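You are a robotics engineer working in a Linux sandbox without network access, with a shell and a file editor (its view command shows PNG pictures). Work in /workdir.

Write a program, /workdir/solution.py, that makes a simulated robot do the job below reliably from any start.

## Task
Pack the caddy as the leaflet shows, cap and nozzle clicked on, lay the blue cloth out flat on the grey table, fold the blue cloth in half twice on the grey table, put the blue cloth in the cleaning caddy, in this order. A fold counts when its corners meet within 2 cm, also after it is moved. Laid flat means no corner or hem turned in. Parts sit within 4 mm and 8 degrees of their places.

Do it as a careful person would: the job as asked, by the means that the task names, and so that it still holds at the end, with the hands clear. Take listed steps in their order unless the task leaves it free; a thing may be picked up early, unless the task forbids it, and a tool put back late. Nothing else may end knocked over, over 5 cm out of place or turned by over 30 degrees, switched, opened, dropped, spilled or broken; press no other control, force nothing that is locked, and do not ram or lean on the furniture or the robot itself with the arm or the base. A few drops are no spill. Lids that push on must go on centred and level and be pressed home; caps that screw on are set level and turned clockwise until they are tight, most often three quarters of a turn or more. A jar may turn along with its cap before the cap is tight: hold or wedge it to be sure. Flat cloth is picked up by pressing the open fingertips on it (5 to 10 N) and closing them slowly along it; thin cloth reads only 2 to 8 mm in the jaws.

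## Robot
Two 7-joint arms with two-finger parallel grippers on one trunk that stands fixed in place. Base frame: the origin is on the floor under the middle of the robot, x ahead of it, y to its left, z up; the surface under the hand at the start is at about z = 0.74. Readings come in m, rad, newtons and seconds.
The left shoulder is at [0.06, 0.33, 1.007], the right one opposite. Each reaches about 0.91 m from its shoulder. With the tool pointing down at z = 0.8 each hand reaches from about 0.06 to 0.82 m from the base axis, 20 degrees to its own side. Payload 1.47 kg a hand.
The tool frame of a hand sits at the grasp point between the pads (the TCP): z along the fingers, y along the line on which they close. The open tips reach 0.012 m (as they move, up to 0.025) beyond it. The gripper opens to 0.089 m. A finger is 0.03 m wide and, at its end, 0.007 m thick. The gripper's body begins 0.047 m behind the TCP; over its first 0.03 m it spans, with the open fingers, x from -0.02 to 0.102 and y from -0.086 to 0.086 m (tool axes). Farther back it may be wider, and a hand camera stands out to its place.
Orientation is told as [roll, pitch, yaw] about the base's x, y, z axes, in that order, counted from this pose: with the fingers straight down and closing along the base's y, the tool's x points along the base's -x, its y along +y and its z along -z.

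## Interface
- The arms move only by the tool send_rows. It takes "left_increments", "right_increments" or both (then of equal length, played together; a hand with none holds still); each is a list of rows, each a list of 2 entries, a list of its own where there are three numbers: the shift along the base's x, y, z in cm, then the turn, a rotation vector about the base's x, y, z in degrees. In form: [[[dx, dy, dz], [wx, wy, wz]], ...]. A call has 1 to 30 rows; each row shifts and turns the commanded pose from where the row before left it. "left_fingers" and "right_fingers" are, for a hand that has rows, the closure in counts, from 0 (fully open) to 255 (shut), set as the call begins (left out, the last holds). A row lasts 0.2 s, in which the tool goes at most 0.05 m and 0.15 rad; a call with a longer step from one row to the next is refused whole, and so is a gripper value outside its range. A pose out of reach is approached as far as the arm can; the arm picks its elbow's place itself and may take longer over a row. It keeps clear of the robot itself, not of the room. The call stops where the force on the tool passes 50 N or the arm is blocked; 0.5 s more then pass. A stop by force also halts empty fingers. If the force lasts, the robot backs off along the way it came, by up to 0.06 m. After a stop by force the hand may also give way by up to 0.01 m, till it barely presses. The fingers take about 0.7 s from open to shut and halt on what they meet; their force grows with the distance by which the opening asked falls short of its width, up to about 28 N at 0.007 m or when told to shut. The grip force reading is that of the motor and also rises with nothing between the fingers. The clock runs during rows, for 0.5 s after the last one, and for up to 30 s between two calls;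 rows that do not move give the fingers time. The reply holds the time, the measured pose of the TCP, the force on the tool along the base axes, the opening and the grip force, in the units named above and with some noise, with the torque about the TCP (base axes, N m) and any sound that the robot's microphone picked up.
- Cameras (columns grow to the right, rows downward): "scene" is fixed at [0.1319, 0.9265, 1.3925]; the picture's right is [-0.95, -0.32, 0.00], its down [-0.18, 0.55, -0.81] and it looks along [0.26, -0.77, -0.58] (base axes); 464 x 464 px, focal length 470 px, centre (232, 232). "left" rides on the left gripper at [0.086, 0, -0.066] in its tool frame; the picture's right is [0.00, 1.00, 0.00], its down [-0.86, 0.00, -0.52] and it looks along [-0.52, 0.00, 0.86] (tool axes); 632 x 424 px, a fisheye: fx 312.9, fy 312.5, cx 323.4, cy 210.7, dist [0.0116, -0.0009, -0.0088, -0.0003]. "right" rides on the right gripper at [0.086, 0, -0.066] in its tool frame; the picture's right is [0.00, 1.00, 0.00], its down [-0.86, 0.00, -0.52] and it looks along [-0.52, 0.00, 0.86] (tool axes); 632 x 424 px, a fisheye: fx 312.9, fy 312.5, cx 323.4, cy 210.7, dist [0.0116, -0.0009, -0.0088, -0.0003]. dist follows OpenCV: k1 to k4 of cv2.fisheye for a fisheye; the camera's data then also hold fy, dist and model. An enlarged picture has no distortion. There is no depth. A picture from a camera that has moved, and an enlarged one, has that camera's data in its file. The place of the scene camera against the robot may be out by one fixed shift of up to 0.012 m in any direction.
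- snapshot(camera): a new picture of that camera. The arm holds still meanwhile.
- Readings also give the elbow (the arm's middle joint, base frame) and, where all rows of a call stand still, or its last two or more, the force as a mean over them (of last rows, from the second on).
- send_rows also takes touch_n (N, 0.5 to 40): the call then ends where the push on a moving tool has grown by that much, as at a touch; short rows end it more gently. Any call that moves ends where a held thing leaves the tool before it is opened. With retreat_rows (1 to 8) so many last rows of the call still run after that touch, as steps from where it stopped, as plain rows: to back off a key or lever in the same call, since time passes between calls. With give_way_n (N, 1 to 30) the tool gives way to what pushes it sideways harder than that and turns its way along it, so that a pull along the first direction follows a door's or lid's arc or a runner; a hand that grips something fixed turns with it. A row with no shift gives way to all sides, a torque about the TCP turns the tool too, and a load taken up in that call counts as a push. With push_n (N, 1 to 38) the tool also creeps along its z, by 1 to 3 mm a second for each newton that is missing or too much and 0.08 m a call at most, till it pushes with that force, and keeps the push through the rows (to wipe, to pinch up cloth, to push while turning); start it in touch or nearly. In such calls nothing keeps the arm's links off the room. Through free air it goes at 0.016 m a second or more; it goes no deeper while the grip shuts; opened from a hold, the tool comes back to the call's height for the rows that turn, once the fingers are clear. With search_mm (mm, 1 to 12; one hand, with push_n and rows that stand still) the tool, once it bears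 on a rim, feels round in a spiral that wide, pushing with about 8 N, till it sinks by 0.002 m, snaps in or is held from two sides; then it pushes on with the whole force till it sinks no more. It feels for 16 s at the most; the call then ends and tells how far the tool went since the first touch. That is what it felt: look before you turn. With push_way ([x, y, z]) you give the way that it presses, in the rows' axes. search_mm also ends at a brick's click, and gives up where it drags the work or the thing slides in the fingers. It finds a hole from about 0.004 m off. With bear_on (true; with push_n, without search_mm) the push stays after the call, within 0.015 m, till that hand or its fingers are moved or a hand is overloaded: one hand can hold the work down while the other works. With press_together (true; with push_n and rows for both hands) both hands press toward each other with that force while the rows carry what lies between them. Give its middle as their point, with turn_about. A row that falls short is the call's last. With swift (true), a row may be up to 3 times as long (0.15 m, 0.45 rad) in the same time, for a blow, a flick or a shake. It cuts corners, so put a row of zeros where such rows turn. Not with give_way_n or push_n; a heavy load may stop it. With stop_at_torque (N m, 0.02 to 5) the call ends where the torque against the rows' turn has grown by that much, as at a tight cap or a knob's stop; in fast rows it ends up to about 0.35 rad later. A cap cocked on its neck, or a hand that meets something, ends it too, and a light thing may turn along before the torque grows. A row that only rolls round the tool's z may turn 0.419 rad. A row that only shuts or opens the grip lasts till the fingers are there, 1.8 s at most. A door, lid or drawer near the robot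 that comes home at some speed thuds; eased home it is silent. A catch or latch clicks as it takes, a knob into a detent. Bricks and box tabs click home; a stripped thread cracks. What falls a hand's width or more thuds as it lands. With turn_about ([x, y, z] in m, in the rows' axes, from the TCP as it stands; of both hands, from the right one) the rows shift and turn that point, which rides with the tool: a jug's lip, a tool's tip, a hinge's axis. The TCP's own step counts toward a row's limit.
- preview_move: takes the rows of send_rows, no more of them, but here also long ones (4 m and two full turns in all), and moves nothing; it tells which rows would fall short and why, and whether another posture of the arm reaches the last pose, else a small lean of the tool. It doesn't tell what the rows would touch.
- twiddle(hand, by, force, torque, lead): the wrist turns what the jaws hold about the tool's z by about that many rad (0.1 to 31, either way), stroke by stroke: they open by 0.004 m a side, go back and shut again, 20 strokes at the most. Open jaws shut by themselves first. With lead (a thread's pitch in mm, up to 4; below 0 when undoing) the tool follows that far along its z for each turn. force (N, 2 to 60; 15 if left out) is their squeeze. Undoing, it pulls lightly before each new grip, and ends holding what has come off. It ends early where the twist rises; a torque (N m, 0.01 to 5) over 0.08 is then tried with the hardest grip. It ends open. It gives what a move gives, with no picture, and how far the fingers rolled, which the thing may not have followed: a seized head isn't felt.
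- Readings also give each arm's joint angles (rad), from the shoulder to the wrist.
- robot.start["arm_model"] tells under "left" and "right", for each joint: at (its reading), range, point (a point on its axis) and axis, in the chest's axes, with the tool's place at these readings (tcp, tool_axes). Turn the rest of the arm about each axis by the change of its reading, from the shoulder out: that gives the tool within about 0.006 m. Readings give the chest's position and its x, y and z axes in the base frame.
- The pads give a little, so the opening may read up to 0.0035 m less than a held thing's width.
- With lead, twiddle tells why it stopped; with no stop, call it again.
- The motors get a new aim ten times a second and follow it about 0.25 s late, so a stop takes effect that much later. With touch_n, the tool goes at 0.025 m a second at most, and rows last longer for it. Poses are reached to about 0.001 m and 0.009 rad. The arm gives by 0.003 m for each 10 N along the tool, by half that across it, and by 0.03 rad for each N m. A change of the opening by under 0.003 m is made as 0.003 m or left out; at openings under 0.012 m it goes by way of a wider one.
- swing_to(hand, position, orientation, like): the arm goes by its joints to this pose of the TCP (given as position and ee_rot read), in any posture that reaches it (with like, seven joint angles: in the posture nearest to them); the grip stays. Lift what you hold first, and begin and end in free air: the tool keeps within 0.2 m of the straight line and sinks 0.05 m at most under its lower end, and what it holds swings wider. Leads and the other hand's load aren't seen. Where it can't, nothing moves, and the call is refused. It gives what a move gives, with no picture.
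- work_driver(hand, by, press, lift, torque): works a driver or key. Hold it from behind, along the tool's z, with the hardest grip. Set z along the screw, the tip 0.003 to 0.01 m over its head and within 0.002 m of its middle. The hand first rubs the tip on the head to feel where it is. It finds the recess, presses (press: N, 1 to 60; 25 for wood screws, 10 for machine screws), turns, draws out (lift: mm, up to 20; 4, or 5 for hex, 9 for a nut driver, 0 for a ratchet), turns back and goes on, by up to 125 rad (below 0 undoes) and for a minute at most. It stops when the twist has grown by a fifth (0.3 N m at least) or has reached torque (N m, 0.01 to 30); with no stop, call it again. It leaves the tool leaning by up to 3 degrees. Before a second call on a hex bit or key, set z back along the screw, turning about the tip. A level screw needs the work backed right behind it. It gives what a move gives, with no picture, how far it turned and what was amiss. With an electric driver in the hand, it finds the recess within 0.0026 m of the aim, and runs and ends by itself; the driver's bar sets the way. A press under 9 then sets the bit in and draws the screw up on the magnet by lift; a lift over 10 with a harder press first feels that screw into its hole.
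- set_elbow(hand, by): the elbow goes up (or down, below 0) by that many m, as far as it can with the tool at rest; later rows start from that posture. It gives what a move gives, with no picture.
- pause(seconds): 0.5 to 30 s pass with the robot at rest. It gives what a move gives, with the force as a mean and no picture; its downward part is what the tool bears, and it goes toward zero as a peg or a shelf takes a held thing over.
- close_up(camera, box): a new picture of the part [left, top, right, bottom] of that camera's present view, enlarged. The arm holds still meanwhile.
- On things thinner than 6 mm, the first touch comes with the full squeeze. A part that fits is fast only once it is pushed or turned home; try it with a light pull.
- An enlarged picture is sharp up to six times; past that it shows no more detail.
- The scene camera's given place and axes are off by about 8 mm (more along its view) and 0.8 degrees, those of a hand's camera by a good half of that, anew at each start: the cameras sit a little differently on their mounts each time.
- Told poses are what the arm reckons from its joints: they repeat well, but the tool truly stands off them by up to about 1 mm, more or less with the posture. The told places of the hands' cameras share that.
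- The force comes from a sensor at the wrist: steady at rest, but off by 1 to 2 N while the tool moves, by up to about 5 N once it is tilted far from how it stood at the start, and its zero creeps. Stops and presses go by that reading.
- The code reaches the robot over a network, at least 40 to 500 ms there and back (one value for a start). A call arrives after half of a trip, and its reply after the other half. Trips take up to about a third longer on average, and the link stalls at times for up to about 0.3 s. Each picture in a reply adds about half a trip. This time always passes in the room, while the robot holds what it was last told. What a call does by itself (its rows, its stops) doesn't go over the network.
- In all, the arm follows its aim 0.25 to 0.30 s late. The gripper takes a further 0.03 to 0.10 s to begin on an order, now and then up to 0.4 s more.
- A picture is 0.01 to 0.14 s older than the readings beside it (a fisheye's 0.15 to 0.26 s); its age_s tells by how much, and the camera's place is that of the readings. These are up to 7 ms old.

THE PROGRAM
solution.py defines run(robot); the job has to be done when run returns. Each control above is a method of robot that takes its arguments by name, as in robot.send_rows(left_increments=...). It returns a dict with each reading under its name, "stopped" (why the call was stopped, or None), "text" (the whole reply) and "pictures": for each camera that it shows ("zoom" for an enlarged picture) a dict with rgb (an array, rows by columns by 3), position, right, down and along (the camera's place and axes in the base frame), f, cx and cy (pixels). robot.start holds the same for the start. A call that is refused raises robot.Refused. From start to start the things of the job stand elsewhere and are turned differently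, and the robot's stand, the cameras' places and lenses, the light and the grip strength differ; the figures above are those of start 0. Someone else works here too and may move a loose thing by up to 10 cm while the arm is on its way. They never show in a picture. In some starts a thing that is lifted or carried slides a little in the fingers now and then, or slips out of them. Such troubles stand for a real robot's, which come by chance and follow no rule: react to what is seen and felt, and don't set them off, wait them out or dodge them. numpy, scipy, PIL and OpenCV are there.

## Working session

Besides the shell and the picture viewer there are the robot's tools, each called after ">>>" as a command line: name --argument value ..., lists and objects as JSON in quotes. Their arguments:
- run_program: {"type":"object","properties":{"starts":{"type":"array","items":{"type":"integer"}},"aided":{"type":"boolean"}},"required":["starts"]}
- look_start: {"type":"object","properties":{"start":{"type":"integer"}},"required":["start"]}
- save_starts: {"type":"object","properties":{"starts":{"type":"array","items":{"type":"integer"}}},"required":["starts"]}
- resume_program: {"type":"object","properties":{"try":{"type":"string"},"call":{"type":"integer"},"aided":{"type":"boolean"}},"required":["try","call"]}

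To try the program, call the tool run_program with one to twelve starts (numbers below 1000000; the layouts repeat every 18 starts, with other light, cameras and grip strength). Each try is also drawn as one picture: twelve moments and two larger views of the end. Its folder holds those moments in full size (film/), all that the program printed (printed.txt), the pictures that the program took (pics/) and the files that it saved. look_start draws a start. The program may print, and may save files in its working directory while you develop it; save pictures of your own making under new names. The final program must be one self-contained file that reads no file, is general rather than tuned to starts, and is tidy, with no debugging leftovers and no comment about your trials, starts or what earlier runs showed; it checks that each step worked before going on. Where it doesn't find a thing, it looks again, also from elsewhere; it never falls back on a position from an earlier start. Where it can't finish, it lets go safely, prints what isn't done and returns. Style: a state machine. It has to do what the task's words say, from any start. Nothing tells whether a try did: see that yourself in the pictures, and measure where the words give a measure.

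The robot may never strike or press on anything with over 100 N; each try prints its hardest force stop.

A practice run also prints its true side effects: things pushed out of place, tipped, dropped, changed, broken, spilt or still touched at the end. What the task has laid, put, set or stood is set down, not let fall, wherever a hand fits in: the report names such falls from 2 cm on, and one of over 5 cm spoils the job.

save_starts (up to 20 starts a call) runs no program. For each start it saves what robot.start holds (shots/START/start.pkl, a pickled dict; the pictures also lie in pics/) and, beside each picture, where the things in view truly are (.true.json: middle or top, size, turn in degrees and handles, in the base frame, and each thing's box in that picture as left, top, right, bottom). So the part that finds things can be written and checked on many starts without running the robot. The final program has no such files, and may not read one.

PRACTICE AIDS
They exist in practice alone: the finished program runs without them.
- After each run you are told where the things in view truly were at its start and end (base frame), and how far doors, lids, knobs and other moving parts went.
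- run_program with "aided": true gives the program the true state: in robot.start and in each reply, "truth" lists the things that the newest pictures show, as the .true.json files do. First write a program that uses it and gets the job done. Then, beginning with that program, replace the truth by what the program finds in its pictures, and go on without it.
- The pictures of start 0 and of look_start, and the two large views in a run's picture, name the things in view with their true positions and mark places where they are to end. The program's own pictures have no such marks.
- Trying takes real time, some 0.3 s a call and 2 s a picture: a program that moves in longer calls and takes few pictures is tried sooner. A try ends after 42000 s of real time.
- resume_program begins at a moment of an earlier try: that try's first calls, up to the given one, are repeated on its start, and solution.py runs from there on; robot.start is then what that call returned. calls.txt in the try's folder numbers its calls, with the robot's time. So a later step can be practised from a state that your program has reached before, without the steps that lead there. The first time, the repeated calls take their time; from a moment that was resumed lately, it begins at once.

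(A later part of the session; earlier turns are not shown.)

```bash
cd /workdir && cat src/c_parts.py
```

```text
# ---------------------------------------------------------------- the parts

class Part:
    """A round part: its profile as (height, radius, colour up to the next ring) in mm, how it can rest, the image
    in which its edges show best, the score that a true fit reaches, and how closely its edges follow the profile."""

    def __init__(self, name, profile, tilts, edge_image, fair_fit=0.42, finest=0.0009):
        self.name, self.tilts, self.edge_image = name, np.radians(tilts), edge_image
        self.fair_fit, self.finest = fair_fit, finest
        self.heights, self.radii = np.array([ring[:2] for ring in profile]).T / 1000
        self.colours = [ring[2] for ring in profile[:-1]]
        self.edged = [colour not in (None, "white") for colour in self.colours]
        self.length, self.radius = self.heights.max(), self.radii.max()

    def radius_at(self, height):
        return float(np.interp(height, self.heights[1:-1], self.radii[1:-1]))

    def rise(self, axis):
        """The height of its middle over its lowest point."""
        heights = (self.heights - self.length / 2) * axis[2] - self.radii * np.linalg.norm(axis[:2])
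        return float(-heights.min())


def redness(view, inside):
    return view.rgb @ np.float32([0.5, -1, 0.5])


def greenness(view, inside):
    return -redness(view, inside)


def blackness(view, inside):
    """Falls from a black part to whatever is beside it, but no further from its shadow to the lit table."""
    light = view.rgb.max(2)
    own = np.median(light[inside]) if inside.any() else 0.3
    return -0.6 * np.log(np.clip(light, 0.05, 1.6 * own + 0.03))


def lack_of_blue(view, inside):
    return -view.rgb[..., 2]


SPRAY = Part("spray", [(0, 0, "green"), (0, 16, "green"), (2, 18, "green"), (37, 18, "white"), (70.5, 18.3, "green"),
                       (77, 18.3, "green"), (83, 13.5, "green"), (83, 11, "white"), (94.5, 11, "white"),
                       (94.5, 6.8, "white"), (107, 6.8, "white"), (107, 0, None)], (0, 90), greenness)
BLOWER = Part("blower", [(0, 0, "red"), (0, 17.3, "red"), (2.5, 20.3, "red"), (28, 20.3, "red"), (40, 25.2, "red"),
                         (60, 25.2, "red"), (66, 22.5, "red"), (82, 9.4, "red"), (85, 9.4, "red"), (85, 3.8, None),
                         (95, 3.8, None), (95, 0, None)], (0, 82.6), redness)
CAP = Part("cap", [(0, 0, "green"), (0, 13.85, "green"), (28.3, 13.85, "green"), (30, 12.4, "green"), (30, 0, None)],
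           (0, 90, 180), greenness)
NOZZLE = Part("nozzle", [(0, 0, "dark"), (0, 7.15, "dark"), (15, 7.15, "dark"), (45.8, 2, "dark"), (45.8, 0, None)],
              (100, 0), blackness, 0.55)
BRUSH = Part("brush", [(0, 0, None), (0, 8, None), (15, 8, "yellow"), (66, 8, None), (83, 8, "dark"),
                       (106, 12.1, "dark"), (114, 5.6, "dark"), (114, 0, None)], (0, 88), lack_of_blue, 0.55, 0.002)
PARTS = (SPRAY, BRUSH, BLOWER, CAP, NOZZLE)


@dataclass
class Placed:
    """A part at a place: its middle, the direction of its top, and how well the picture bore that out."""
    part: Part
    centre: np.ndarray
    axis: np.ndarray
    score: float = 1.0

    def at(self, height):
        return self.centre + np.multiply.outer(np.asarray(height) - self.part.length / 2, self.axis)

    @property
    def tilt(self):
        return angle(self.axis, UP)

    def rings(self, count=20):
        first = unit(np.cross(self.axis, [0.13, 0.57, 0.81]))
        turns = np.arange(count)[:, None] * 2 * np.pi / count
        spokes = np.cos(turns) * first + np.sin(turns) * np.cross(self.axis, first)
        return self.at(self.part.heights)[:, None] + self.part.radii[:, None, None] * spokes

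    def moved(self, shift, rotation=np.eye(3)):
        return Placed(self.part, self.centre + shift, rotation @ self.axis, self.score)

    def stencil(self, eye, to_pixels, shape):
        """The number of the profile's section that shows in each pixel, from 1; 0 beside the part."""
        rings = np.int32(np.clip(to_pixels(self.rings()), -2000, 2000) * 16)
        heights = self.part.heights
        level = (eye - self.at(0)) @ self.axis
        image = np.zeros(shape, np.uint8)
        for i in np.argsort(-np.abs((heights[1:] + heights[:-1]) / 2 - level)):
            cv2.fillConvexPoly(image, cv2.convexHull(rings[i:i + 2].reshape(-1, 2)), int(i) + 1, shift=4)
        return image

    def cover(self, view):
        return self.stencil(view.origin, view.pixels, view.rgb.shape[:2]) > 0

    def outline(self, view, floor=0.0, hidden=False):
        """Points and normals of the coloured sections' silhouette, as far as it shows above that height."""
        h, r = self.part.heights, self.part.radii
        level = (view.origin - self.at(0)) @ self.axis
        away = view.origin - self.at(level)
        facing, distance = unit(away), np.linalg.norm(away)
        faces = unit(np.c_[np.diff(h), -np.diff(r)])
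        found = []
        for i, edged in enumerate(self.part.edged):
            count = int(np.hypot((h[i + 1] - h[i]) * distance / np.hypot(distance, level - h[i]), r[i + 1] - r[i]) / 0.002)
            for s in (np.arange(count) + 0.5) / max(count, 1) if edged and faces[i, 0] > 0.1 else ():
                height, radius = h[i] + s * (h[i + 1] - h[i]), r[i] + s * (r[i + 1] - r[i])
                cosine = faces[i] @ (radius, height - level) / (faces[i, 0] * distance)
                if abs(cosine) < 1:
                    found += [(height, radius, side * np.arccos(cosine), *faces[i]) for side in (1, -1)]
            for phi in np.arange(0.5, int(3000 * r[i])) * 2 * np.pi / max(int(3000 * r[i]), 1) if i else ():
                sight = np.array([distance * np.cos(phi) - r[i], level - h[i]])
                if edged and self.part.edged[i - 1] and (faces[i - 1] @ sight) * (faces[i] @ sight) < 0:
                    normal = np.array([sight[1], -sight[0]])
                    found.append((h[i], r[i], phi, *(normal * np.sign(normal @ (faces[i - 1] + faces[i])))))
        height, radius, phi, outwards, upwards = np.array(found).T
        spokes = np.outer(np.cos(phi), facing) + np.outer(np.sin(phi), np.cross(self.axis, facing))
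        points = self.at(height) + radius[:, None] * spokes
        normals = unit(outwards[:, None] * spokes + np.outer(upwards, self.axis))
        free = view.sample(self.cover(view) | view.fingers | hidden, points + 2.5 * view.grain(self.centre) * normals) < 0.5
        return points[free & (points[:, 2] > floor)], normals[free & (points[:, 2] > floor)]


def resting(part, tilt, azimuth, support, view, point):
    """The part at rest in that way, with its middle on the line of sight to the point."""
    axis = np.cos(tilt) * UP + np.sin(tilt) * heading(azimuth)
    ray = point - view.origin
    return Placed(part, view.origin + ray * (support + part.rise(axis) - view.origin[2]) / ray[2], axis)


def ways_to_rest(part, supports):
    for tilt in part.tilts:
        yield from product((tilt,), np.arange(24) * np.pi / 12 if 0 < tilt < 3 else (0.0,), supports)


def match_shapes(part, view, evidence, seed, supports):
    """Every way for the part to rest near that point, scored by how it covers its colours; best first."""
    cell, sight = part.length / 32, unit(seed - view.origin)
    across = unit(np.cross(sight, view.axes[1]))
    plane = np.array([across, np.cross(sight, across)])

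    def to_cells(points):
        rays = points - view.origin
        return rays @ plane.T / (rays @ sight)[..., None] * np.linalg.norm(seed - view.origin) / cell + 32

    grid = seed + (np.dstack(np.meshgrid(np.arange(101), np.arange(101))) - 50) * cell @ plane
    unseen = np.nan_to_num(view.sample(view.fingers | (~view.on_table & (part is NOZZLE)), grid), nan=1.0)
    seen = {colour: np.nan_to_num(view.sample(image, grid)) for colour, image in evidence.items()}
    matches = []
    for tilt, azimuth, support in ways_to_rest(part, supports):
        sections = resting(part, tilt, azimuth, support, view, seed).stencil(view.origin, to_cells, (65, 65))
        around = cv2.dilate(np.uint8(sections > 0), np.ones((9, 9))) > 0
        score, area = 0.0, 1.0
        for colour in evidence:
            inside = np.array([False] + [own == colour for own in part.colours])[sections]
            score += cv2.matchTemplate(seen[colour], np.float32(inside * 2.0 - around), cv2.TM_CCORR)
            score += cv2.matchTemplate(unseen, np.float32(inside * 0.25), cv2.TM_CCORR)
            area += inside.sum()
        _, best, _, (column, row) = cv2.minMaxLoc(score, np.uint8(around[50:13:-1, 50:13:-1]))
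        placed = resting(part, tilt, azimuth, support, view, grid[row + 32, column + 32])
        matches.append(replace(placed, score=best / area))
    return sorted(matches, key=lambda placed: -placed.score)


def in_work_area(point):
    """On the table, and short of the leaflet and the basket."""
    x, y = point[:2]
    return NEAR_EDGE - 0.03 < x < (FAR_EDGE if y > -0.2 else 0.69) and abs(y) < 0.72


def spot(part, view, room, near=None):
    """Rough places of the part in a picture, each as its list of matches."""
    taken = view.fingers | room.hides(view, but=part)
    evidence = {colour: view.coloured(colour) & ~taken for colour in dict.fromkeys(part.colours[::-1]) if colour}
    width = max(1, int(min(0.25 * part.radius, 0.003) / view.grain(view.on_level(view.size / 2, TABLE))))
    seeds = []
    for colour in (colour for colour in evidence if colour != "white"):
        solid = cv2.morphologyEx(np.uint8(evidence[colour]), cv2.MORPH_OPEN, np.ones((width, width)))
        _, _, stats, middles = cv2.connectedComponentsWithStats(solid)
        for pixels, middle in zip(stats[1:, cv2.CC_STAT_AREA], middles[1:]):
            for height in (0.02, 0.09) if part is SPRAY or part is BRUSH and colour == "dark" else (0.02,):
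                seed = view.on_level(middle, TABLE + height)
                share = pixels * view.grain(seed) ** 2 / (part.radius * min(part.length, 4 * part.radius))
                close = near is None or np.linalg.norm((seed - near)[:2]) < 0.14
                if close and 0.15 < share < 6 and in_work_area(seed):
                    seeds.append((abs(np.log(share / 1.3)) + (colour == "dark"), seed))
    seeds = [seed for _, seed in sorted(seeds, key=lambda pair: pair[0])[:8]]
    places = [match_shapes(part, view, evidence, seed, room.supports(seed, 0.05)) for seed in seeds]
    places = [[placed for placed in matches if in_work_area(placed.centre) and room.bears(placed, 0.012)]
              for matches in places]
    return [matches for matches in places if matches and matches[0].score > 0.3]


def merit(placed):
    """A rough match's score, made up for what the parts of several colours lose by them."""
    return placed.score * (1.65 if placed.part in (SPRAY, BRUSH) else 1.0)


def sightings(parts, view, room, near=None):
    """Rough places of these parts, the likeliest first; none overlaps a better one of its own part, or another's best."""
    kept, claims = [], []
    for matches in sorted((m for part in parts for m in spot(part, view, room, near)), key=lambda m: -merit(m[0])):
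        part, cover = matches[0].part, matches[0].cover(view)
        if all((cover & claim).sum() < 0.35 * min(cover.sum(), claim.sum()) for claim, only in claims if only in (None, part)):
            claims.append((cover, part if any(known[0].part is part for known in kept) else None))
            kept.append(matches)
    return kept


def ruled_out(placed, view, seen):
    """Whether the close view that shows the seen part has no room for that other one, or shows its place bare."""
    spine, other_spine = (p.at(np.linspace(0.15, 0.85, 9) * p.part.length) for p in (placed, seen))
    if np.linalg.norm(spine[:, None] - other_spine, axis=-1).min() < 0.6 * (placed.part.radius + seen.part.radius):
        return True
    shown = view.sample(view.fingers | seen.cover(view), spine) < 0.5
    own = np.any([view.coloured(colour) for colour in set(placed.part.colours) - {None}], axis=0)
    width = int(0.016 / view.grain(placed.centre))
    return shown.all() and not (view.sample(cv2.dilate(np.uint8(own), np.ones((width, width))), spine) > 0.5).any()


def settle(placed, view, plane=np.eye(3), step=0.0):
    """Slides and turns a roughly placed part in a plane, to where most of its outline meets some edge."""
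    points, normals = placed.outline(view)
    if len(points) < 12:
        return placed
    image, every = placed.part.edge_image(view, placed.cover(view)), len(points) // 45 + 1
    step = max(view.grain(placed.centre), placed.part.length / 100, step)
    shifts = step * np.array(list(product(range(-9, 10), repeat=2))) @ plane[:2]
    best = (0.0, placed)
    for yaw in np.radians(range(-14, 15, 2)) if abs(placed.axis @ plane[2]) < 0.9 else (0.0,):
        R = turn(yaw * plane[2])
        tried = placed.centre + (points[::every] - placed.centre) @ R.T + shifts[:, None]
        across = 0.8 * step * normals[::every] @ R.T
        fall = np.nan_to_num(view.sample(image, tried - across) - view.sample(image, tried + across))
        scores = np.sqrt(np.clip(np.maximum(fall, -0.5 * fall), 0, 0.15)).mean(1)
        if scores.max() > best[0]:
            best = (scores.max(), placed.moved(shifts[scores.argmax()], R))
    return best[1]


def fit_outline(start, view, shifts, turns, farthest=0.004, **shown):
    """Moves a placed part onto its edges. The priors hold it to its start: each row is a direction over its spread."""
    placed, image = start, start.part.edge_image(view, start.cover(view))
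    for reach in np.geomspace(farthest, start.part.finest, 5 if farthest > 0.002 else 3):
        reach = max(reach, 2.5 * view.grain(start.centre))
        points, normals = placed.outline(view, **shown)
        if len(points) < 12:
            return replace(start, score=0.0)
        leans = np.cross(placed.axis, turns)
        prior_rows = np.r_[np.c_[shifts, 0 * shifts], np.c_[0 * leans, leans], np.eye(6) * np.repeat([30, 1], 3)]
        prior_misses = np.r_[shifts @ (start.centre - placed.centre), turns @ (start.axis - placed.axis), [0] * 6]
        equations = edge_equations(view, image, points, normals, placed.centre, reach, 0.03)
        step, met = robust_solution(*equations, reach / 6, prior_rows, prior_misses)
        placed = replace(placed.moved(step[:3], turn(step[3:])), score=met)
    return placed


def fit_resting(start, view):
    level = np.eye(3)[:2] if abs(start.axis[2]) > 0.99 else UP[None]
    return fit_outline(settle(start, view), view, UP[None] / 0.0002, level / 0.004, start.part.length / 40)


def by_edges(expected, view):
    """Rough matches close to where the part is expected, found by its edges where light or shadow blurs its colours."""
    colour = expected.part.colours[2]
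    own = np.array([False] + [section == colour for section in expected.part.colours])
    axes = (expected.axis, expected.axis * [-1, -1, 1]) if abs(expected.axis[2]) < 0.5 else (expected.axis,)
    matches = [settle(replace(expected, axis=axis, score=0.45), view, step=0.0015) for axis in axes]
    covers = [own[placed.stencil(view.origin, view.pixels, view.rgb.shape[:2])] for placed in matches]
    return [placed for placed, cover in zip(matches, covers) if view.coloured(colour)[cover].sum() > 0.35 * cover.sum()]


def shows_shoulder(bottle, view):
    """Whether the picture has the bottle's colour where its shoulder should be."""
    ring = bottle.at(0.076) + 0.85 * bottle.part.radius_at(0.076) * SPOKES
    return np.mean(view.sample(view.coloured(bottle.part.colours[0]), ring) > 0.5) > 0.25


def open_end_shows(cap, view):
    """Whether the end of the cap that faces the camera is the hollow one; None where it is seen edge on."""
    facing = unit(view.origin - cap.centre) @ cap.axis
    if abs(facing) < 0.25:
        return None
    end = cap.at(CAP.length * (facing > 0))
    spokes = unit(cap.rings(48)[1] - cap.at(0))
    rim, bore = view.sample(view.rgb[..., 1], end + np.array([0.0127, 0.0108])[:, None, None] * spokes)
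    inner = view.sample(view.rgb[..., 1], end + np.linspace(0.002, 0.0108, 6)[:, None, None] * spokes)
    return bool(np.nanpercentile(inner, 85) > 1.3 * np.nanpercentile(inner, 10) and
                np.nanpercentile(bore / rim, 25) < 0.85)


def propped_up(placed, view, room):
    """A lying part with its top end lifted on to the board, if that is where the end appears."""
    part = placed.part
    heights = np.array([[TABLE + part.radii[1]], [BOARD_TOP + part.radii[-2]]])
    foot, tip = view.on_level(view.pixels(placed.at([0, part.length])), heights)
    floors = look_up(room.floors(), np.array([foot, tip]))
    if abs(placed.axis[2]) > 0.3 or not np.allclose(floors, [TABLE, BOARD_TOP]):
        return replace(placed, score=0.0)
    return fit_resting(Placed(part, (foot + tip) / 2, unit(tip - foot)), view)


def askew_in(hole, part, view):
    """The part with its foot in that hole, sunk or stuck, leaning the way that best covers its colours in the picture."""
    colours = sorted(set(part.colours) - {None})
    kinds = np.array([0] + [0 if own is None else 1 + colours.index(own) for own in part.colours])
    seen = np.select([view.coloured(colour) for colour in colours], 1 + np.arange(len(colours)))[::2, ::2]

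    def agreement(placed):
        shown = kinds[placed.stencil(view.origin, lambda points: view.pixels(points) / 2, seen.shape)] * ~view.fingers[::2, ::2]
        return 3 * (seen[shown > 0] == shown[shown > 0]).sum() - (shown > 0).sum()

    axes = [unit([x, y, 1]) for x, y in product(np.linspace(-0.4, 0.4, 21), repeat=2) if np.hypot(x, y) < 0.41]
    fits = []
    for foot in (HOLE_FLOOR + 0.001, hole[2] - 0.006):
        leans = (Placed(part, at_height(hole, foot) + (part.length / 2 - np.array([0.005, 0.005, 0])) * axis, axis) for axis in axes)
        fits.append(fit_outline(max(leans, key=agreement), view, np.eye(3) / 0.002, np.eye(3) / 0.05))
    sunk, stuck = fits
    return stuck if stuck.score > sunk.score + 0.15 else sunk


def pin_down(matches, view, room):
    """The exact place of a part from its rough matches."""
    kinds = {}
    for placed in matches:
        forward = placed.axis[:2] @ matches[0].axis[:2] >= 0
        kinds.setdefault((round(placed.tilt, 2), round(placed.centre[2], 3), forward), placed)
    fits = [fit_resting(placed, view) for placed in kinds.values() if placed.score > matches[0].score - 0.35]
    best = max(fits, key=lambda placed: placed.score + 0.3 * room.bears(placed, 0.003))
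    propped = propped_up(best, view, room)
    if propped.score > max(best.score - 0.03, 0.4):
        return propped
    if best.score < 0.45:
        loose = fit_outline(best, view, UP[None] / 0.01, np.eye(3) / 0.3)
        best = replace(loose, score=loose.score - 0.15) if loose.score > best.score + 0.2 else best
    if best.part is CAP:
        hollow = open_end_shows(best, view)
        if hollow is not None and hollow == ((view.origin - best.centre) @ best.axis > 0):
            best = replace(fit_resting(replace(best, axis=-best.axis), view), score=best.score)
    return best


# ---------------------------------------------------------------- the caddy and the board

class Slab:
    """A flat wooden thing, in its own frame: its outline, its pockets, its round holes and its pegs."""

    def __init__(self, top, colour, outline, pockets=(), holes=(), pegs=()):
        self.top, self.colour, self.outline = top, colour, self.corners(*outline)
        self.pockets, self.holes, self.pegs = [self.corners(*pocket) for pocket in pockets], holes, pegs
        points, outward = [], []
        for corners, way in [(self.outline, 1)] + [(pocket, -1) for pocket in self.pockets]:
            for a, b in zip(corners, np.roll(corners, -1, 0)):
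                shares = np.linspace(0.05, 0.95, int(np.linalg.norm(b - a) / 0.012) + 4)
                points += list(a + shares[:, None] * (b - a))
                outward += [way * unit(np.cross(b - a, UP))] * len(shares)
        for x, y, radius in holes if pockets else ():
            points += list([x, y, 0] + radius * SPOKES)
            outward += list(-SPOKES)
        self.edge_points, self.edge_outward = np.array(points), np.array(outward)

    @staticmethod
    def corners(left, near, right, far):
        return np.array([[left, near, 0], [right, near, 0], [right, far, 0], [left, far, 0]])


SPOKES = np.array([heading(a) for a in np.arange(20) * np.pi / 10])
HOLES = {SPRAY: (-0.085, 0.118, 0.0195), BRUSH: (0.0, 0.118, 0.0091), BLOWER: (0.085, 0.118, 0.0215)}
CADDY = Slab(CADDY_TOP, "tan", (-0.123, -0.155, 0.123, 0.155), [(-0.118, -0.15, 0.118, 0.078)], HOLES.values())
BOARD = Slab(BOARD_TOP, "wood", (-0.04, -0.16, 0.04, 0.16), holes=[(0, 0, 0.009)], pegs=[(0, 0.06, 0), (0, -0.06, 0)])


@dataclass
class Laid:
    """A slab on the table, by the middle of its top and its turn, and how well the picture bore that out."""
    slab: Slab
    centre: np.ndarray
    yaw: float
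    score: float = 1.0

    def place(self, own):
        return self.centre + np.asarray(own, float) @ turn(self.yaw * UP).T

    def own(self, point):
        return (np.asarray(point, float) - self.centre) @ turn(self.yaw * UP)


def wood_image(view):
    return view.rgb @ np.float32([0.8, 0.4, -0.5])


def spot_slab(slab, view, room):
    """A slab's rough place: its edges are tried at every turn round the patch that best fills its outline."""
    cell = 0.004
    grid = np.dstack([*np.meshgrid(np.arange(0.0, 1.0, cell), np.arange(-0.95, 0.75, cell)), np.zeros((425, 250))])
    grid += slab.top * UP
    wood = np.nan_to_num(view.sample(view.coloured(slab.colour) & ~view.fingers, grid))
    for laid in (laid for known, laid in room.slabs.items() if known is not slab):
        wood[(np.abs(laid.own(grid)) < laid.slab.outline[2] + 0.01)[..., :2].all(-1)] = 0
    filled = 0.0
    for yaw in np.arange(18) * np.pi / 18:
        corners = Laid(slab, np.zeros(3), yaw).place(slab.outline)[:, :2] / cell + 55
        inside = cv2.fillConvexPoly(np.zeros((111, 111), np.float32), np.int32(corners), 1)
        filled = np.maximum(filled, cv2.filter2D(wood, -1, 2 * inside - cv2.dilate(inside, np.ones((19, 19)))))
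    filled[(grid[..., 0] < NEAR_EDGE) | (grid[..., 0] > FAR_EDGE) | (np.abs(grid[..., 1]) > 0.62)] = 0
    image = view.sample(wood_image(view), grid)
    slopes = [np.clip(np.nan_to_num(cv2.Sobel(image, cv2.CV_32F, *order)), -0.8, 0.8) for order in ((1, 0), (0, 1))]
    shifts = np.array(list(product(range(-11, 12), repeat=2)))
    best = Laid(slab, grid[0, 0], 0.0, 0.0)
    while best.score < 0.5 and filled.max() > 0.1 * inside.sum():
        seed = grid[np.unravel_index(filled.argmax(), filled.shape)]
        filled[np.linalg.norm(grid - seed, axis=-1) < 0.2] = 0
        for yaw in np.arange(180) * np.pi / 90:
            cells = np.rint((Laid(slab, seed, yaw).place(slab.edge_points) - grid[0, 0])[:, :2] / cell).astype(int)
            columns, rows = np.clip(cells + shifts[:, None], 0, np.array(image.shape[::-1]) - 1).transpose(2, 0, 1)
            normals = slab.edge_outward @ turn(yaw * UP).T
            scores = -(slopes[0][rows, columns] * normals[:, 0] + slopes[1][rows, columns] * normals[:, 1]).mean(1)
            if scores.max() > best.score:
                best = Laid(slab, seed + np.r_[shifts[scores.argmax()] * cell, 0], yaw, scores.max())
    return best


def fit_slab(laid, view, hidden):
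    """Moves a slab onto its edges; the score is the share of those in view that are met."""
    slab, image = laid.slab, wood_image(view)
    for reach in (0.005, 0.004, 0.0025, 0.0015, 0.001):
        reach = max(reach, 2 * view.grain(laid.centre))
        shown = view.sample(hidden | view.fingers, laid.place(slab.edge_points)) < 0.5
        if shown.sum() < 12:
            return replace(laid, score=0.0)
        points, outward = laid.place(slab.edge_points[shown]), slab.edge_outward[shown] @ turn(laid.yaw * UP).T
        normals = across_view(view, points, np.cross(UP, outward), outward)
        rows, misses, trust = edge_equations(view, image, points, normals, laid.centre, reach, 0.03)
        spread = np.array([0.01, 0.01, 0.0003, 0.05])
        step, met = robust_solution(rows[:, [0, 1, 2, 5]], misses, trust, reach / 5, np.diag(1 / spread),
                                    np.array([0, 0, slab.top - laid.centre[2], 0]) / spread)
        laid = Laid(slab, laid.centre + step[:3], laid.yaw + step[3], met)
    return laid
```

```bash
cd /workdir && cat src/g_pack.py
```

```text
# ---------------------------------------------------------------- moving about

class GiveUp(Exception):
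    """The job can't be finished; the message says why."""


def overhead(x, y, z=1.16, lean=31):
    """The pose that has the hand's camera over that point; at the usual lean it looks straight down."""
    R = tool_axes(0.0, np.radians(lean))
    return np.array([x, y, z]) - R @ [0.086, 0, -0.066], R


def is_low(R):
    """Whether a hand turned like that sees what is before it at a grazing angle."""
    return R[2, 2] > -0.62 or R[2, 0] < -0.3


PARKED = {hand: (np.array([0.25, 0.64 * side, 1.02]), tool_axes(0.6 * side)) for hand, side in SIDE.items()}
LOOKOUTS = [(0.42, 0.33), (0.58, 0.2), (0.34, 0.0), (0.42, -0.4), (0.58, -0.15), (0.34, 0.47), (0.52, 0.5), (0.5, -0.58)]


class Worker:
    """What every stage of the job needs: safe travel, looking round, and a count of attempts."""

    def __init__(self, robot):
        self.body = Body(robot)
        self.cameras = Cameras(self.body)
        self.room = Room([arm.shoulder for arm in self.body.arms.values()])
        self.attempts = Counter()

    def attempt(self, what, limit):
        self.attempts[what] += 1
        if self.attempts[what] > limit:
            raise GiveUp(f"could not {what}")
        return self.attempts[what]

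    def route(self, hand, p, R, obstacles, load=None, headroom=0.02):
        """Poses from here to there, raised wherever the hand or its load would pass too close over something."""
        way = [self.body.pose(hand)] + self.body.way_round(hand, p, R, 12)
        places, turns = (np.array(column) for column in zip(*way))
        points = np.concatenate(hand_shape(0.03, max(self.body.gap(hand), 0.03) if load is not None else FULL_GAP))
        points = points if load is None else np.r_[points, load]
        lifts = np.maximum(headroom - obstacles.clearance(places, turns, points, 0.02), 0)
        lifts = np.max([np.roll(np.pad(lifts, 1), by) for by in (-1, 0, 1)], axis=0)[1:-1]
        return list(zip(places + lifts[:, None] * UP, turns)) + [(p, R)]

    def change_posture(self, hand, p, R):
        """Lifts the hand well clear and swings the arm into its usual posture on the way to a pose."""
        def aloft(p, R):
            places = np.linspace(at_height(p, 1.02), [0.42, 0.25 * SIDE[hand], 1.02], 6)
            arm = self.body.arms[hand]
            return places[np.minimum(arm.slack(arm.postures(places, np.array([R] * 6))), 0.25).argmax()], R

        here, turned = self.body.pose(hand)
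        if here[2] < 1.0:
            self.body.follow(self.body.through({hand: [(at_height(here, max(here[2], 0.93)), None), aloft(here, turned)]}))
        self.body.swing(hand, *aloft(p, R))

    def path_to(self, hand, p, R, obstacles, load):
        path = self.body.rows_along(hand, self.route(hand, p, R, obstacles, load)) + [(p, R)] * 2
        if self.body.keeps_posture(hand, path):
            return path
        self.change_posture(hand, p, R)
        return self.body.rows_along(hand, self.route(hand, p, R, obstacles, load)) + [(p, R)] * 2

    def travel(self, goals, load=None, but=(), gaps=None):
        """Takes hands to poses clear of everything known, and tells whether they got there."""
        away = {hand: goal for hand, goal in goals.items() if not self.body.is_at(hand, *goal)}
        paths = {hand: [goals[hand]] * 2 for hand, gap in (gaps or {}).items() if abs(self.body.gap(hand) - gap) > 0.003}
        if away:
            obstacles = Obstacles(self.room.heights(but))
            paths |= {hand: self.path_to(hand, *goal, obstacles, load) for hand, goal in away.items()}
        if paths and self.body.follow(paths, {hand: gap for hand, gap in (gaps or {}).items() if hand in paths})["stopped"]:
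            return False
        for hand, goal in goals.items():
            if not self.body.is_at(hand, *goal, 0.005) and self.body.is_at(hand, *goal, 0.03):
                self.body.move(hand, *goal)
        return all(self.body.is_at(hand, *goal, 0.005) for hand, goal in goals.items())

    def park(self, hand):
        if not self.body.is_at(hand, *PARKED[hand], 0.03):
            self.travel({hand: PARKED[hand]}, gaps={hand: FULL_GAP})

    def look_down_on(self, x, y):
        hand = "left" if y >= 0 else "right"
        if SIDE[hand] * self.body.at(other(hand))[1] > -0.3 or abs(y) < 0.1:
            self.park(other(hand))
        self.travel({hand: overhead(x, y)}, gaps={hand: FULL_GAP})
        return self.cameras.look(hand)

    def see_slab(self, slab, view):
        """Finds the caddy or the board anew in a wide view; what is packed in the caddy moves with it."""
        rough = spot_slab(slab, view, self.room)
        laid = fit_slab(rough, view, self.room.hides(view))
        if rough.score > 0.45 and laid.score > 0.55:
            self.room.lay(laid)
        return rough.score > 0.45 and laid.score > 0.55

    def confirm_slab(self, slab, view, hidden):
        """Tells whether a view shows the caddy or the board about where it was, and notes its exact place."""
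        laid = fit_slab(self.room.slabs[slab], view, self.room.hides(view) | hidden)
        if laid.score > 0.55:
            self.room.lay(laid)
        return laid.score > 0.55

    def push_board(self, side, costs, distance):
        """Pushes against one of the board's long sides with the shut fingers of the left hand, at the best of those
        places along it."""
        board, arm, ways = self.room.slabs[BOARD], self.body.arms["left"], list(product(costs, (1, -1)))
        p = np.array([at_height(board.place([side * 0.064, along, 0]), TABLE + 0.032) for along, _ in ways])
        R = np.array([tool_axes(board.yaw + flip * np.pi / 2) for _, flip in ways])
        clear = Obstacles(self.room.heights()).clearance(p, R, np.concatenate(hand_shape(0, 0)), 0.0025) > 0
        best = np.argmax(np.minimum(arm.slack(arm.postures(p, R)), 0.3) + clear - [costs[along] for along, _ in ways])
        p, R, push = p[best], R[best], -side * heading(board.yaw)
        self.park("right")
        if not self.travel({"left": (p + 0.035 * UP, R)}, gaps={"left": 0}):
            return
        if not self.body.move("left", p, R, step=0.005, touch_n=4)["stopped"]:
            self.body.move("left", p + distance * push, R, step=0.005, touch_n=15)
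        self.body.follow(self.body.through({"left": [(p, R), (p + 0.06 * UP, R)]}))

    def see_parts(self, view):
        """Notes where the loose parts are, and gives all their sightings. A standing brush hardly shows from above,
        so the board's hole counts as a sighting of it, to be checked from close by like any other."""
        found = [matches[0] for matches in sightings(set(PARTS) - self.room.packed, view, self.room)]
        if BOARD in self.room.slabs and BRUSH not in self.room.packed:
            found.append(Placed(BRUSH, at_height(self.room.slabs[BOARD].centre, HOLE_FLOOR + BRUSH.length / 2), UP, 0.48))
        for placed in sorted(found, key=lambda placed: merit(placed) - self.room.doubt(placed)):
            if merit(placed) - self.room.doubt(placed) > 0.3:
                self.room.parts[placed.part] = placed
        return found


# ---------------------------------------------------------------- packing the caddy

class Packer(Worker):
    """The states that take the five parts to their places, in the leaflet's order."""

    def __init__(self, robot):
        super().__init__(robot)
        self.part = self.trip = self.held = None
        self.failed, self.false_leads, self.clicked = [], [], False

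    def look_round(self):
        """Learns how the cameras sit and finds the caddy, the board, the parts and the cloth."""
        self.travel({hand: overhead(0.57, 0.22 * side) for hand, side in SIDE.items()}, gaps=dict.fromkeys(HANDS, FULL_GAP))
        far = {hand: self.cameras.calibrate(hand)[0] for hand in HANDS}
        self.travel({"left": overhead(*LOOKOUTS[0]), "right": overhead(*LOOKOUTS[3])})
        near = {hand: self.cameras.look(hand) for hand in HANDS}
        for slab, hand in ((CADDY, "right"), (BOARD, "left")):
            any(self.see_slab(slab, view) for view in (near[hand], far[hand], far[other(hand)]))
        for view in (*near.values(), *far.values()):
            self.room.see_cloth(view)
        self.see_parts(far["left"])
        self.see_parts(near["left"])
        return self.next_part if CADDY in self.room.slabs else self.find_caddy

    def find_caddy(self):
        x, y = LOOKOUTS[(2 + self.attempt("find the caddy", 6)) % len(LOOKOUTS)]
        return self.next_part if self.see_slab(CADDY, self.look_down_on(x, y)) else self.find_caddy

    def next_part(self):
        part = next((part for part in PARTS if part not in self.room.packed), None)
        if part is not self.part:
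            self.part, self.failed, self.false_leads = part, [], []
        if part is None:
            return self.after_packing
        return self.reach_for_part if part is SPRAY and part in self.room.parts else self.find_part

    def find_part(self):
        """Looks from above, first near where the part was last seen and then from elsewhere."""
        last = self.room.parts.get(self.part)
        near = np.array(LOOKOUTS[0]) if last is None else last.centre[:2]
        self.attempt(f"find the {self.part.name}", 8)

        def promise(placed):
            return merit(placed) - 0.2 * sum(np.linalg.norm((placed.centre - lead)[:2]) < 0.02 for lead in self.false_leads)

        for x, y in sorted(LOOKOUTS, key=lambda lookout: np.linalg.norm(lookout - near)):
            view = self.look_down_on(x, y)
            self.see_slab(BOARD if y > 0 else CADDY, view)
            self.room.see_cloth(view)
            leads = [placed for placed in self.see_parts(view) if placed.part is self.part and promise(placed) > 0.33]
            if leads:
                self.room.parts[self.part] = max(
                    leads, key=lambda placed: promise(placed) - min(np.linalg.norm(placed.centre[:2] - near), 0.3))
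                return self.reach_for_part
        self.false_leads = []
        return self.find_part

    def see_seated(self, view):
        """The part at its place in the caddy, if that is what the picture shows."""
        self.confirm_slab(CADDY, view, seat_of(self.part, self.room).cover(view))
        seen = fit_outline(seat_of(self.part, self.room), view, np.eye(3) / 0.003, np.eye(3)[:2] / 0.02,
                           floor=CADDY_TOP + 0.003)
        return seen if seen.score > 0.4 and self.is_seated(seen) else None

    def see_part(self, hand, expected):
        """The exact place of the part, looked for where it should be and then in the whole view."""
        for points in (expected.rings(), None):
            view = self.cameras.look(hand, points, 0.025)
            if np.linalg.norm(expected.centre - seat_of(self.part, self.room).centre) < 0.045:
                seen = self.see_seated(view)
                if seen is not None:
                    return seen
            rivals = {self.part, CAP} if self.part is SPRAY else {self.part}
            leads = [m for m in sightings(rivals, view, self.room, expected.centre) if m[0].part is self.part]
            leads = leads[:3] + [by_edges(expected, view)] * (points is not None)
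            places = [(pin_down(matches, view, self.room), matches[0].score) for matches in leads if matches]
            best, _ = max(places, default=(replace(expected, score=0.0), 0), key=lambda pair: pair[0].score + 1.5 * pair[1]
                          - 2.5 * min(np.linalg.norm(pair[0].centre - expected.centre), 0.1))
            if self.part is BRUSH:
                best = self.see_brush_askew(best, expected, view) or best
            if best.score > self.part.fair_fit:
                self.see_surroundings(view, best)
                return best if points is not None else replace(best, score=0.0)
        return None

    def see_brush_askew(self, best, expected, view):
        """The brush as it leans in the board's or the caddy's hole, unless the best fit so far has it upright in there."""
        for slab, own in ((BOARD, np.zeros(3)), (CADDY, [*HOLES[BRUSH][:2], 0])):
            near = slab in self.room.slabs and np.linalg.norm((self.room.slabs[slab].place(own) - expected.centre)[:2]) < 0.04
            if near and self.confirm_slab(slab, view, best.cover(view)):
                hole = self.room.slabs[slab].place(own)
                if best.score > BRUSH.fair_fit and best.tilt < 0.1 and np.linalg.norm((best.centre - hole)[:2]) < 0.005:
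                    return None
                askew = askew_in(hole, BRUSH, view)
                return askew if askew.score > best.score - 0.03 and askew.tilt > 0.1 else None
        return None

    def see_surroundings(self, view, seen):
        """Sets right what a close view of a part shows of the board and of the other loose parts."""
        if BOARD in self.room.slabs:
            self.confirm_slab(BOARD, view, seen.cover(view))
        for part in set(self.room.parts) - self.room.packed - {seen.part}:
            if ruled_out(self.room.parts[part], view, seen):
                del self.room.parts[part]

    def plan(self):
        patience = 1 - min(self.attempts[f"move the {self.part.name} on"], 3) / 3
        return Planner(self.body, self.room, self.part, self.failed).plan(self.room.parts[self.part], patience)

    def reach_for_part(self):
        """Brings a hand before the part and has a close look; goes on when the plan still holds after it."""
        self.attempt(f"reach the {self.part.name}", 16)
        expected, trip = self.room.parts[self.part], self.plan()
        if trip is None:
            hand = "left" if expected.centre[1] > 0 else "right"
            goal = self.viewpoint(hand, expected.centre)
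        else:
            hand, goal = trip.hand, (stand_off(trip.pick.p, trip.pick.R), trip.pick.R)
        self.park(other(hand))
        if not self.travel({hand: goal}, gaps={hand: FULL_GAP}) and trip is not None:
            self.failed.append((hand, trip.pick.p, trip.pick.R))
            return self.reach_for_part
        seen = self.see_part(hand, expected)
        if seen is None:
            self.false_leads.append(expected.centre)
            self.failed += [(hand, trip.pick.p, trip.pick.R)] if trip else []
            return self.find_part
        self.room.parts[self.part] = seen
        if self.is_seated(seen):
            return self.note_packed
        self.trip = self.plan()
        if self.trip is None:
            return self.make_room if seen.score else self.reach_for_part
        pick = self.trip.pick
        ready = seen.score and self.trip.hand == hand and self.body.is_at(hand, stand_off(pick.p, pick.R), pick.R, 0.035)
        return self.grasp_part if ready else self.reach_for_part

    def viewpoint(self, hand, point):
        """An easy pose from which the hand's camera has that point near the middle of its picture."""
        arm = self.body.arms[hand]
        R = np.array([tool_axes(azimuth, lean) for azimuth in np.arange(12) * np.pi / 6 for lean in (0.15, 0.5)])
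        p = at_height(point, max(point[2], TABLE + 0.03)) - 0.12 * R[..., 2]
        q = arm.postures(p, R)
        effort = np.nan_to_num(np.abs(q - self.body.joints(hand)).sum(1))
        best = np.argmax(np.minimum(arm.slack(q), 0.4) - 0.02 * effort)
        return p[best], R[best]

    def make_room(self):
        """Pushes the board a little away from a part that lies too close to it for a finger."""
        placed, board = self.room.parts[self.part], self.room.slabs.get(BOARD)
        self.attempt(f"get at the {self.part.name}", 3)
        beside = board is not None and (np.abs(board.own(placed.centre)[:2]) < BOARD.outline[2, :2] + 0.05).all()
        if not beside or placed.centre[2] - placed.part.rise(placed.axis) > TABLE + 0.006:
            return self.find_part
        x, y, _ = board.own(placed.centre)
        places = [y + way * (placed.part.length / 2 + apart) for way, apart in product((-1, 1), (0.025, 0.05))]
        self.push_board(np.sign(x), {along: abs(along - y) + 5 * along ** 2 for along in places}, 0.034)
        return self.find_part

    def is_seated(self, placed):
        seat = seat_of(placed.part, self.room)
        return np.linalg.norm(placed.centre - seat.centre) < 0.005 and angle(placed.axis, seat.axis) < 0.12

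    def holds_part(self):
        width = self.trip.grip.width(self.part)
        return 0.7 * width < self.body.gap(self.trip.hand) < width + 0.003

    def grasp_part(self):
        hand, pick, placed = self.trip.hand, self.trip.pick, self.room.parts[self.part]
        self.attempt(f"pick up the {self.part.name}", 9)
        before = pick.p - 0.03 * pick.R[:, 2]
        self.body.follow(self.body.through({hand: [(stand_off(pick.p, pick.R), pick.R), (before, None)]}, 0.015),
                         {hand: pick.opening})
        self.body.move(hand, pick.p, pick.R, step=0.005, touch_n=4)
        if self.body.is_at(hand, pick.p, pick.R, 0.0025):
            self.body.still([hand], 1, {hand: 0})
            if self.holds_part():
                p, R = self.body.pose(hand)
                self.held = Placed(self.part, (placed.centre - p) @ R * [1, 0, 1], unit(placed.axis @ R * [1, 0, 1]))
                return self.carry_part
        self.failed.append((hand, pick.p, pick.R))
        self.let_go(hand, pick.opening)
        return self.reach_for_part

    def let_go(self, hand, opening):
        p, R = self.body.pose(hand)
        self.body.still([hand], 1, {hand: opening})
        self.body.follow(self.body.through({hand: [(p - 0.03 * R[:, 2], R), (stand_off(p, R, 0.01), R)]}, 0.015))

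    def in_hand(self):
        p, R = self.body.pose(self.trip.hand)
        return Placed(self.part, p + R @ self.held.centre, R @ self.held.axis)

    def pose_for(self, target, R):
        """The tool pose, turned as little as may be from R, that has the held part at the target."""
        axis = R @ self.held.axis
        R = turn(unit(np.cross(axis, target.axis)) * angle(axis, target.axis)) @ R
        return target.centre - R @ self.held.centre, R

    def carry_to(self, p, R):
        return self.travel({self.trip.hand: (p, R)}, self.held.rings(8).reshape(-1, 3), but=(self.part,))

    def carry_part(self):
        """Takes the part before its seat or over its stopover; a low hand first has a look at the seat from above."""
        trip, hand = self.trip, self.trip.hand
        self.attempt(f"carry the {self.part.name}", 14)
        if trip.final and is_low(trip.place.R):
            R = np.array([tool_axes(azimuth_of(np.cross(UP, trip.place.R[:, 1])), lean) for lean in (0.35, 0.1, -0.15, -0.35)])
            mouth, arm = trip.target.at(ENTRY[self.part]), self.body.arms[hand]
            p = mouth - R @ [0.05, 0, 0.12]
            steepest = np.minimum(arm.slack(arm.postures(p, R)), 0.08).argmax()
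            arrived = self.carry_to(p[steepest], R[steepest])
            if arrived and self.holds_part() and not self.see_seat(self.cameras.look(hand, mouth, 0.075)):
                return self.find_seat
        target = seat_of(self.part, self.room) if trip.final else trip.target
        p, R = self.pose_for(target, trip.place.R)
        goal = stand_off(p, R, ENTRY[self.part] + 0.02) if trip.final else p + 0.03 * UP
        arrived = self.holds_part() and self.carry_to(goal, R)
        if not self.holds_part():
            return self.part_dropped
        if not arrived:
            self.failed.append((hand, trip.place.p, trip.place.R))
            return self.replan_carry
        return self.aim_part if trip.final else self.set_part_down

    def replan_carry(self):
        """Finds another end for the trip; a part that won't go in is put down, to be taken afresh."""
        to_seat = self.attempts[f"seat the {self.part.name}"] % 3 != 2 and self.base_is_packed()
        trip = Planner(self.body, self.room, self.part, self.failed).onward(self.trip, to_seat)
        if trip is None:
            raise GiveUp(f"found nowhere to put the {self.part.name}")
        self.trip = trip
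        return self.carry_part

    def base_is_packed(self):
        return self.part not in BASES or BASES[self.part][0] in self.room.packed

    def part_dropped(self):
        self.room.parts[self.part] = Placed(self.part, at_height(self.in_hand().centre, TABLE + self.part.radius), heading(0))
        self.false_leads, self.held = [], None
        return self.find_part

    def feel_down(self, hand, p, R):
        """Lowers the hand towards a pose till it meets something, and tells how far above the pose that was."""
        self.body.move(hand, p - 0.002 * UP, R, step=0.003, touch_n=3)
        return self.body.at(hand)[2] - p[2]

    def press(self, hand, force, rows, **options):
        """Bears down with that force, and notes the click of a part that goes home."""
        reply = self.body.still([hand], rows, push_n=force, push_way=[0, 0, -1], **options)
        self.clicked |= any(sound in reply["text"] for sound in ("snap", "click"))

    def set_part_down(self):
        hand, target = self.trip.hand, self.trip.target
        self.attempts[f"move the {self.part.name} on"] += 1
        p, R = self.pose_for(target, self.trip.place.R)
        self.body.move(hand, p + 0.012 * UP, R, step=0.01)
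        if self.feel_down(hand, p, R) < -0.0015:
            self.press(hand, 2, 2)
        self.release()
        return self.reach_for_part if self.base_is_packed() else self.next_part

    def release(self):
        self.room.parts[self.part], self.held = self.in_hand(), None
        self.let_go(self.trip.hand, self.trip.place.opening)

    def see_held(self, view):
        """Finds how the part sits in the fingers by now: it can only have slid and turned along the pads."""
        (p, R), expected = view.tool, self.in_hand()
        turns = np.array([R[:, 1] / 0.002, np.cross(expected.axis, R[:, 1]) / 0.015])
        seen = fit_outline(expected, view, R.T / [[0.0015], [0.0002], [0.0015]], turns)
        if seen.score > 0.45:
            self.held = Placed(self.part, (seen.centre - p) @ R, seen.axis @ R)
        return seen

    def see_seat(self, view):
        """Finds the caddy, or the bottle that takes the part, where it was expected."""
        in_place = self.confirm_slab(CADDY, view, self.in_hand().cover(view))
        if self.part not in BASES:
            return in_place
        base = fit_outline(self.room.parts[BASES[self.part][0]], view, UP[None] / 0.0005, np.eye(3)[:2] / 0.01,
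                           floor=CADDY_TOP + 0.003, hidden=self.in_hand().cover(view))
        if base.score > 0.5:
            self.room.parts[base.part] = base
        return base.score > 0.5 or in_place and shows_shoulder(base, view)

    def aim_part(self):
        """Looks at the part in the hand and at its seat, which may have been moved meanwhile."""
        hand, seat = self.trip.hand, seat_of(self.part, self.room)
        view = self.cameras.look(hand, np.concatenate([seat.rings(), self.in_hand().rings()]), 0.035)
        self.see_held(view)
        return self.seat_part if is_low(view.tool[1]) or self.see_seat(view) else self.find_seat

    def find_seat(self):
        """Looks for the caddy from high up; a bottle that has left it is no longer counted as packed."""
        hand = self.trip.hand
        self.attempt(f"see where the {self.part.name} goes", 6)
        self.carry_to(*overhead(*self.room.slabs[CADDY].centre[:2], 1.2))
        view = self.cameras.look(hand)
        if self.see_slab(CADDY, view) and self.part in BASES and not shows_shoulder(self.room.parts[BASES[self.part][0]], view):
            self.room.packed.discard(BASES[self.part][0])
        return self.replan_carry if self.holds_part() else self.part_dropped

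    def seat_part(self):
        """Feels the part into its place, searching round where it lands on the rim, and presses a push fit home."""
        hand, seat, entry = self.trip.hand, seat_of(self.part, self.room), ENTRY[self.part]
        tries, pushed_on = self.attempt(f"seat the {self.part.name}", 7), self.part in BASES
        p, R = self.pose_for(seat, self.trip.place.R)
        above = p + (entry + 0.004) * UP
        self.body.follow(self.body.through({hand: [(above + 0.008 * UP, R), (above, None), (above, None)]}, 0.02))
        if not self.holds_part():
            return self.part_dropped

        def on_rim():
            return not self.clicked and self.body.at(hand)[2] - p[2] > 0.7 * entry

        self.clicked = False
        met = self.feel_down(hand, p, R) > -0.0012 or not pushed_on
        if met and self.part is NOZZLE:
            self.push_home(hand)
        if met and (on_rim() or self.part is NOZZLE and not self.clicked):
            self.press(hand, 36 if pushed_on else 8, 3, search_mm=5)
        if met and pushed_on:
            self.push_home(hand)
        elif met and self.body.at(hand)[2] - p[2] > 0.0015:
            self.press(hand, 5, 2)
        if not met or on_rim():
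            self.body.move(hand, above + 0.015 * UP, R, step=0.01)
            self.failed += [(hand, self.trip.place.p, self.trip.place.R)] * (tries > 1)
            return self.find_seat
        self.release()
        return self.check_seat

    def push_home(self, hand):
        """Pushes hard unless the part has clicked already, and takes the load off again."""
        if not self.clicked:
            self.press(hand, 37, 6)
        if self.body.force(hand)[2] > 5:
            self.press(hand, 2, 2)

    def check_seat(self):
        """Looks whether the part is in its place; for a push fit it is the click that counts."""
        hand, seat = self.trip.hand, seat_of(self.part, self.room)
        self.body.still([hand], 1, {hand: FULL_GAP})
        seen = self.see_seated(self.cameras.look(hand, seat.rings(), 0.04))
        if seen is None and self.part not in BASES:
            return self.reach_for_part
        self.room.parts[self.part] = seen or seat_of(self.part, self.room)
        return self.note_packed

    def note_packed(self):
        if self.part in BASES and not self.clicked:
            return self.press_home
        self.room.packed.add(self.part)
        self.clicked = False
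        return self.next_part

    def press_home(self):
        """Sets a part that hasn't clicked yet upright between the pads, from two sides, and presses on its top."""
        hand, seat, arm = "right", seat_of(self.part, self.room), self.body.arms["right"]
        self.attempt(f"click the {self.part.name} on", 4)
        R = np.array([tool_axes(azimuth) for azimuth in np.arange(12) * np.pi / 6])
        width = 2 * self.part.radius
        p = seat.at(0.006) + tip_length(width) * UP
        slack = arm.slack(arm.postures(np.array([p] * 12), R))
        best = np.argmax(np.min([np.roll(slack, by) for by in range(4)], axis=0))
        self.park("left")
        self.body.move(hand, self.body.at(hand) + 0.02 * UP)
        if not self.travel({hand: (p + 0.06 * UP, R[best])}, gaps={hand: FULL_GAP}):
            return self.reach_for_part
        for turned, last in ((R[best], False), (R[best - 3], True)):
            self.body.move(hand, p + 0.06 * UP, turned)
            if not self.body.move(hand, p + 0.004 * UP, turned, step=0.005, touch_n=4)["stopped"]:
                self.body.still([hand], 1, {hand: 0})
            is_there = abs(self.body.gap(hand) - width) < 0.004
            if is_there and last:
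                self.press(hand, 18, 3)
                self.press(hand, 2, 2)
            self.let_go(hand, FULL_GAP)
            if not is_there:
                return self.find_base
        p = seat.at(self.part.length) + tip_length(0) * UP + 0.0035 * turned[:, 1] * (self.part is NOZZLE)
        self.body.move(hand, p + 0.025 * UP, gap=0, step=0.002)
        if self.feel_down(hand, p - 0.003 * UP, turned) > 0:
            self.push_home(hand)
            self.clicked |= abs(self.body.at(hand)[2] - p[2]) < 0.0015
        self.body.move(hand, p + 0.04 * UP, turned, step=0.02)
        self.trip = replace(self.trip, hand=hand)
        return self.check_seat

    def find_base(self):
        """The fingers didn't find the part on its bottle: either the caddy has been moved, or the part has come off."""
        before = seat_of(self.part, self.room).centre
        self.see_slab(CADDY, self.look_down_on(*before[:2]))
        return self.press_home if np.linalg.norm(seat_of(self.part, self.room).centre - before) > 0.005 else self.find_part
```

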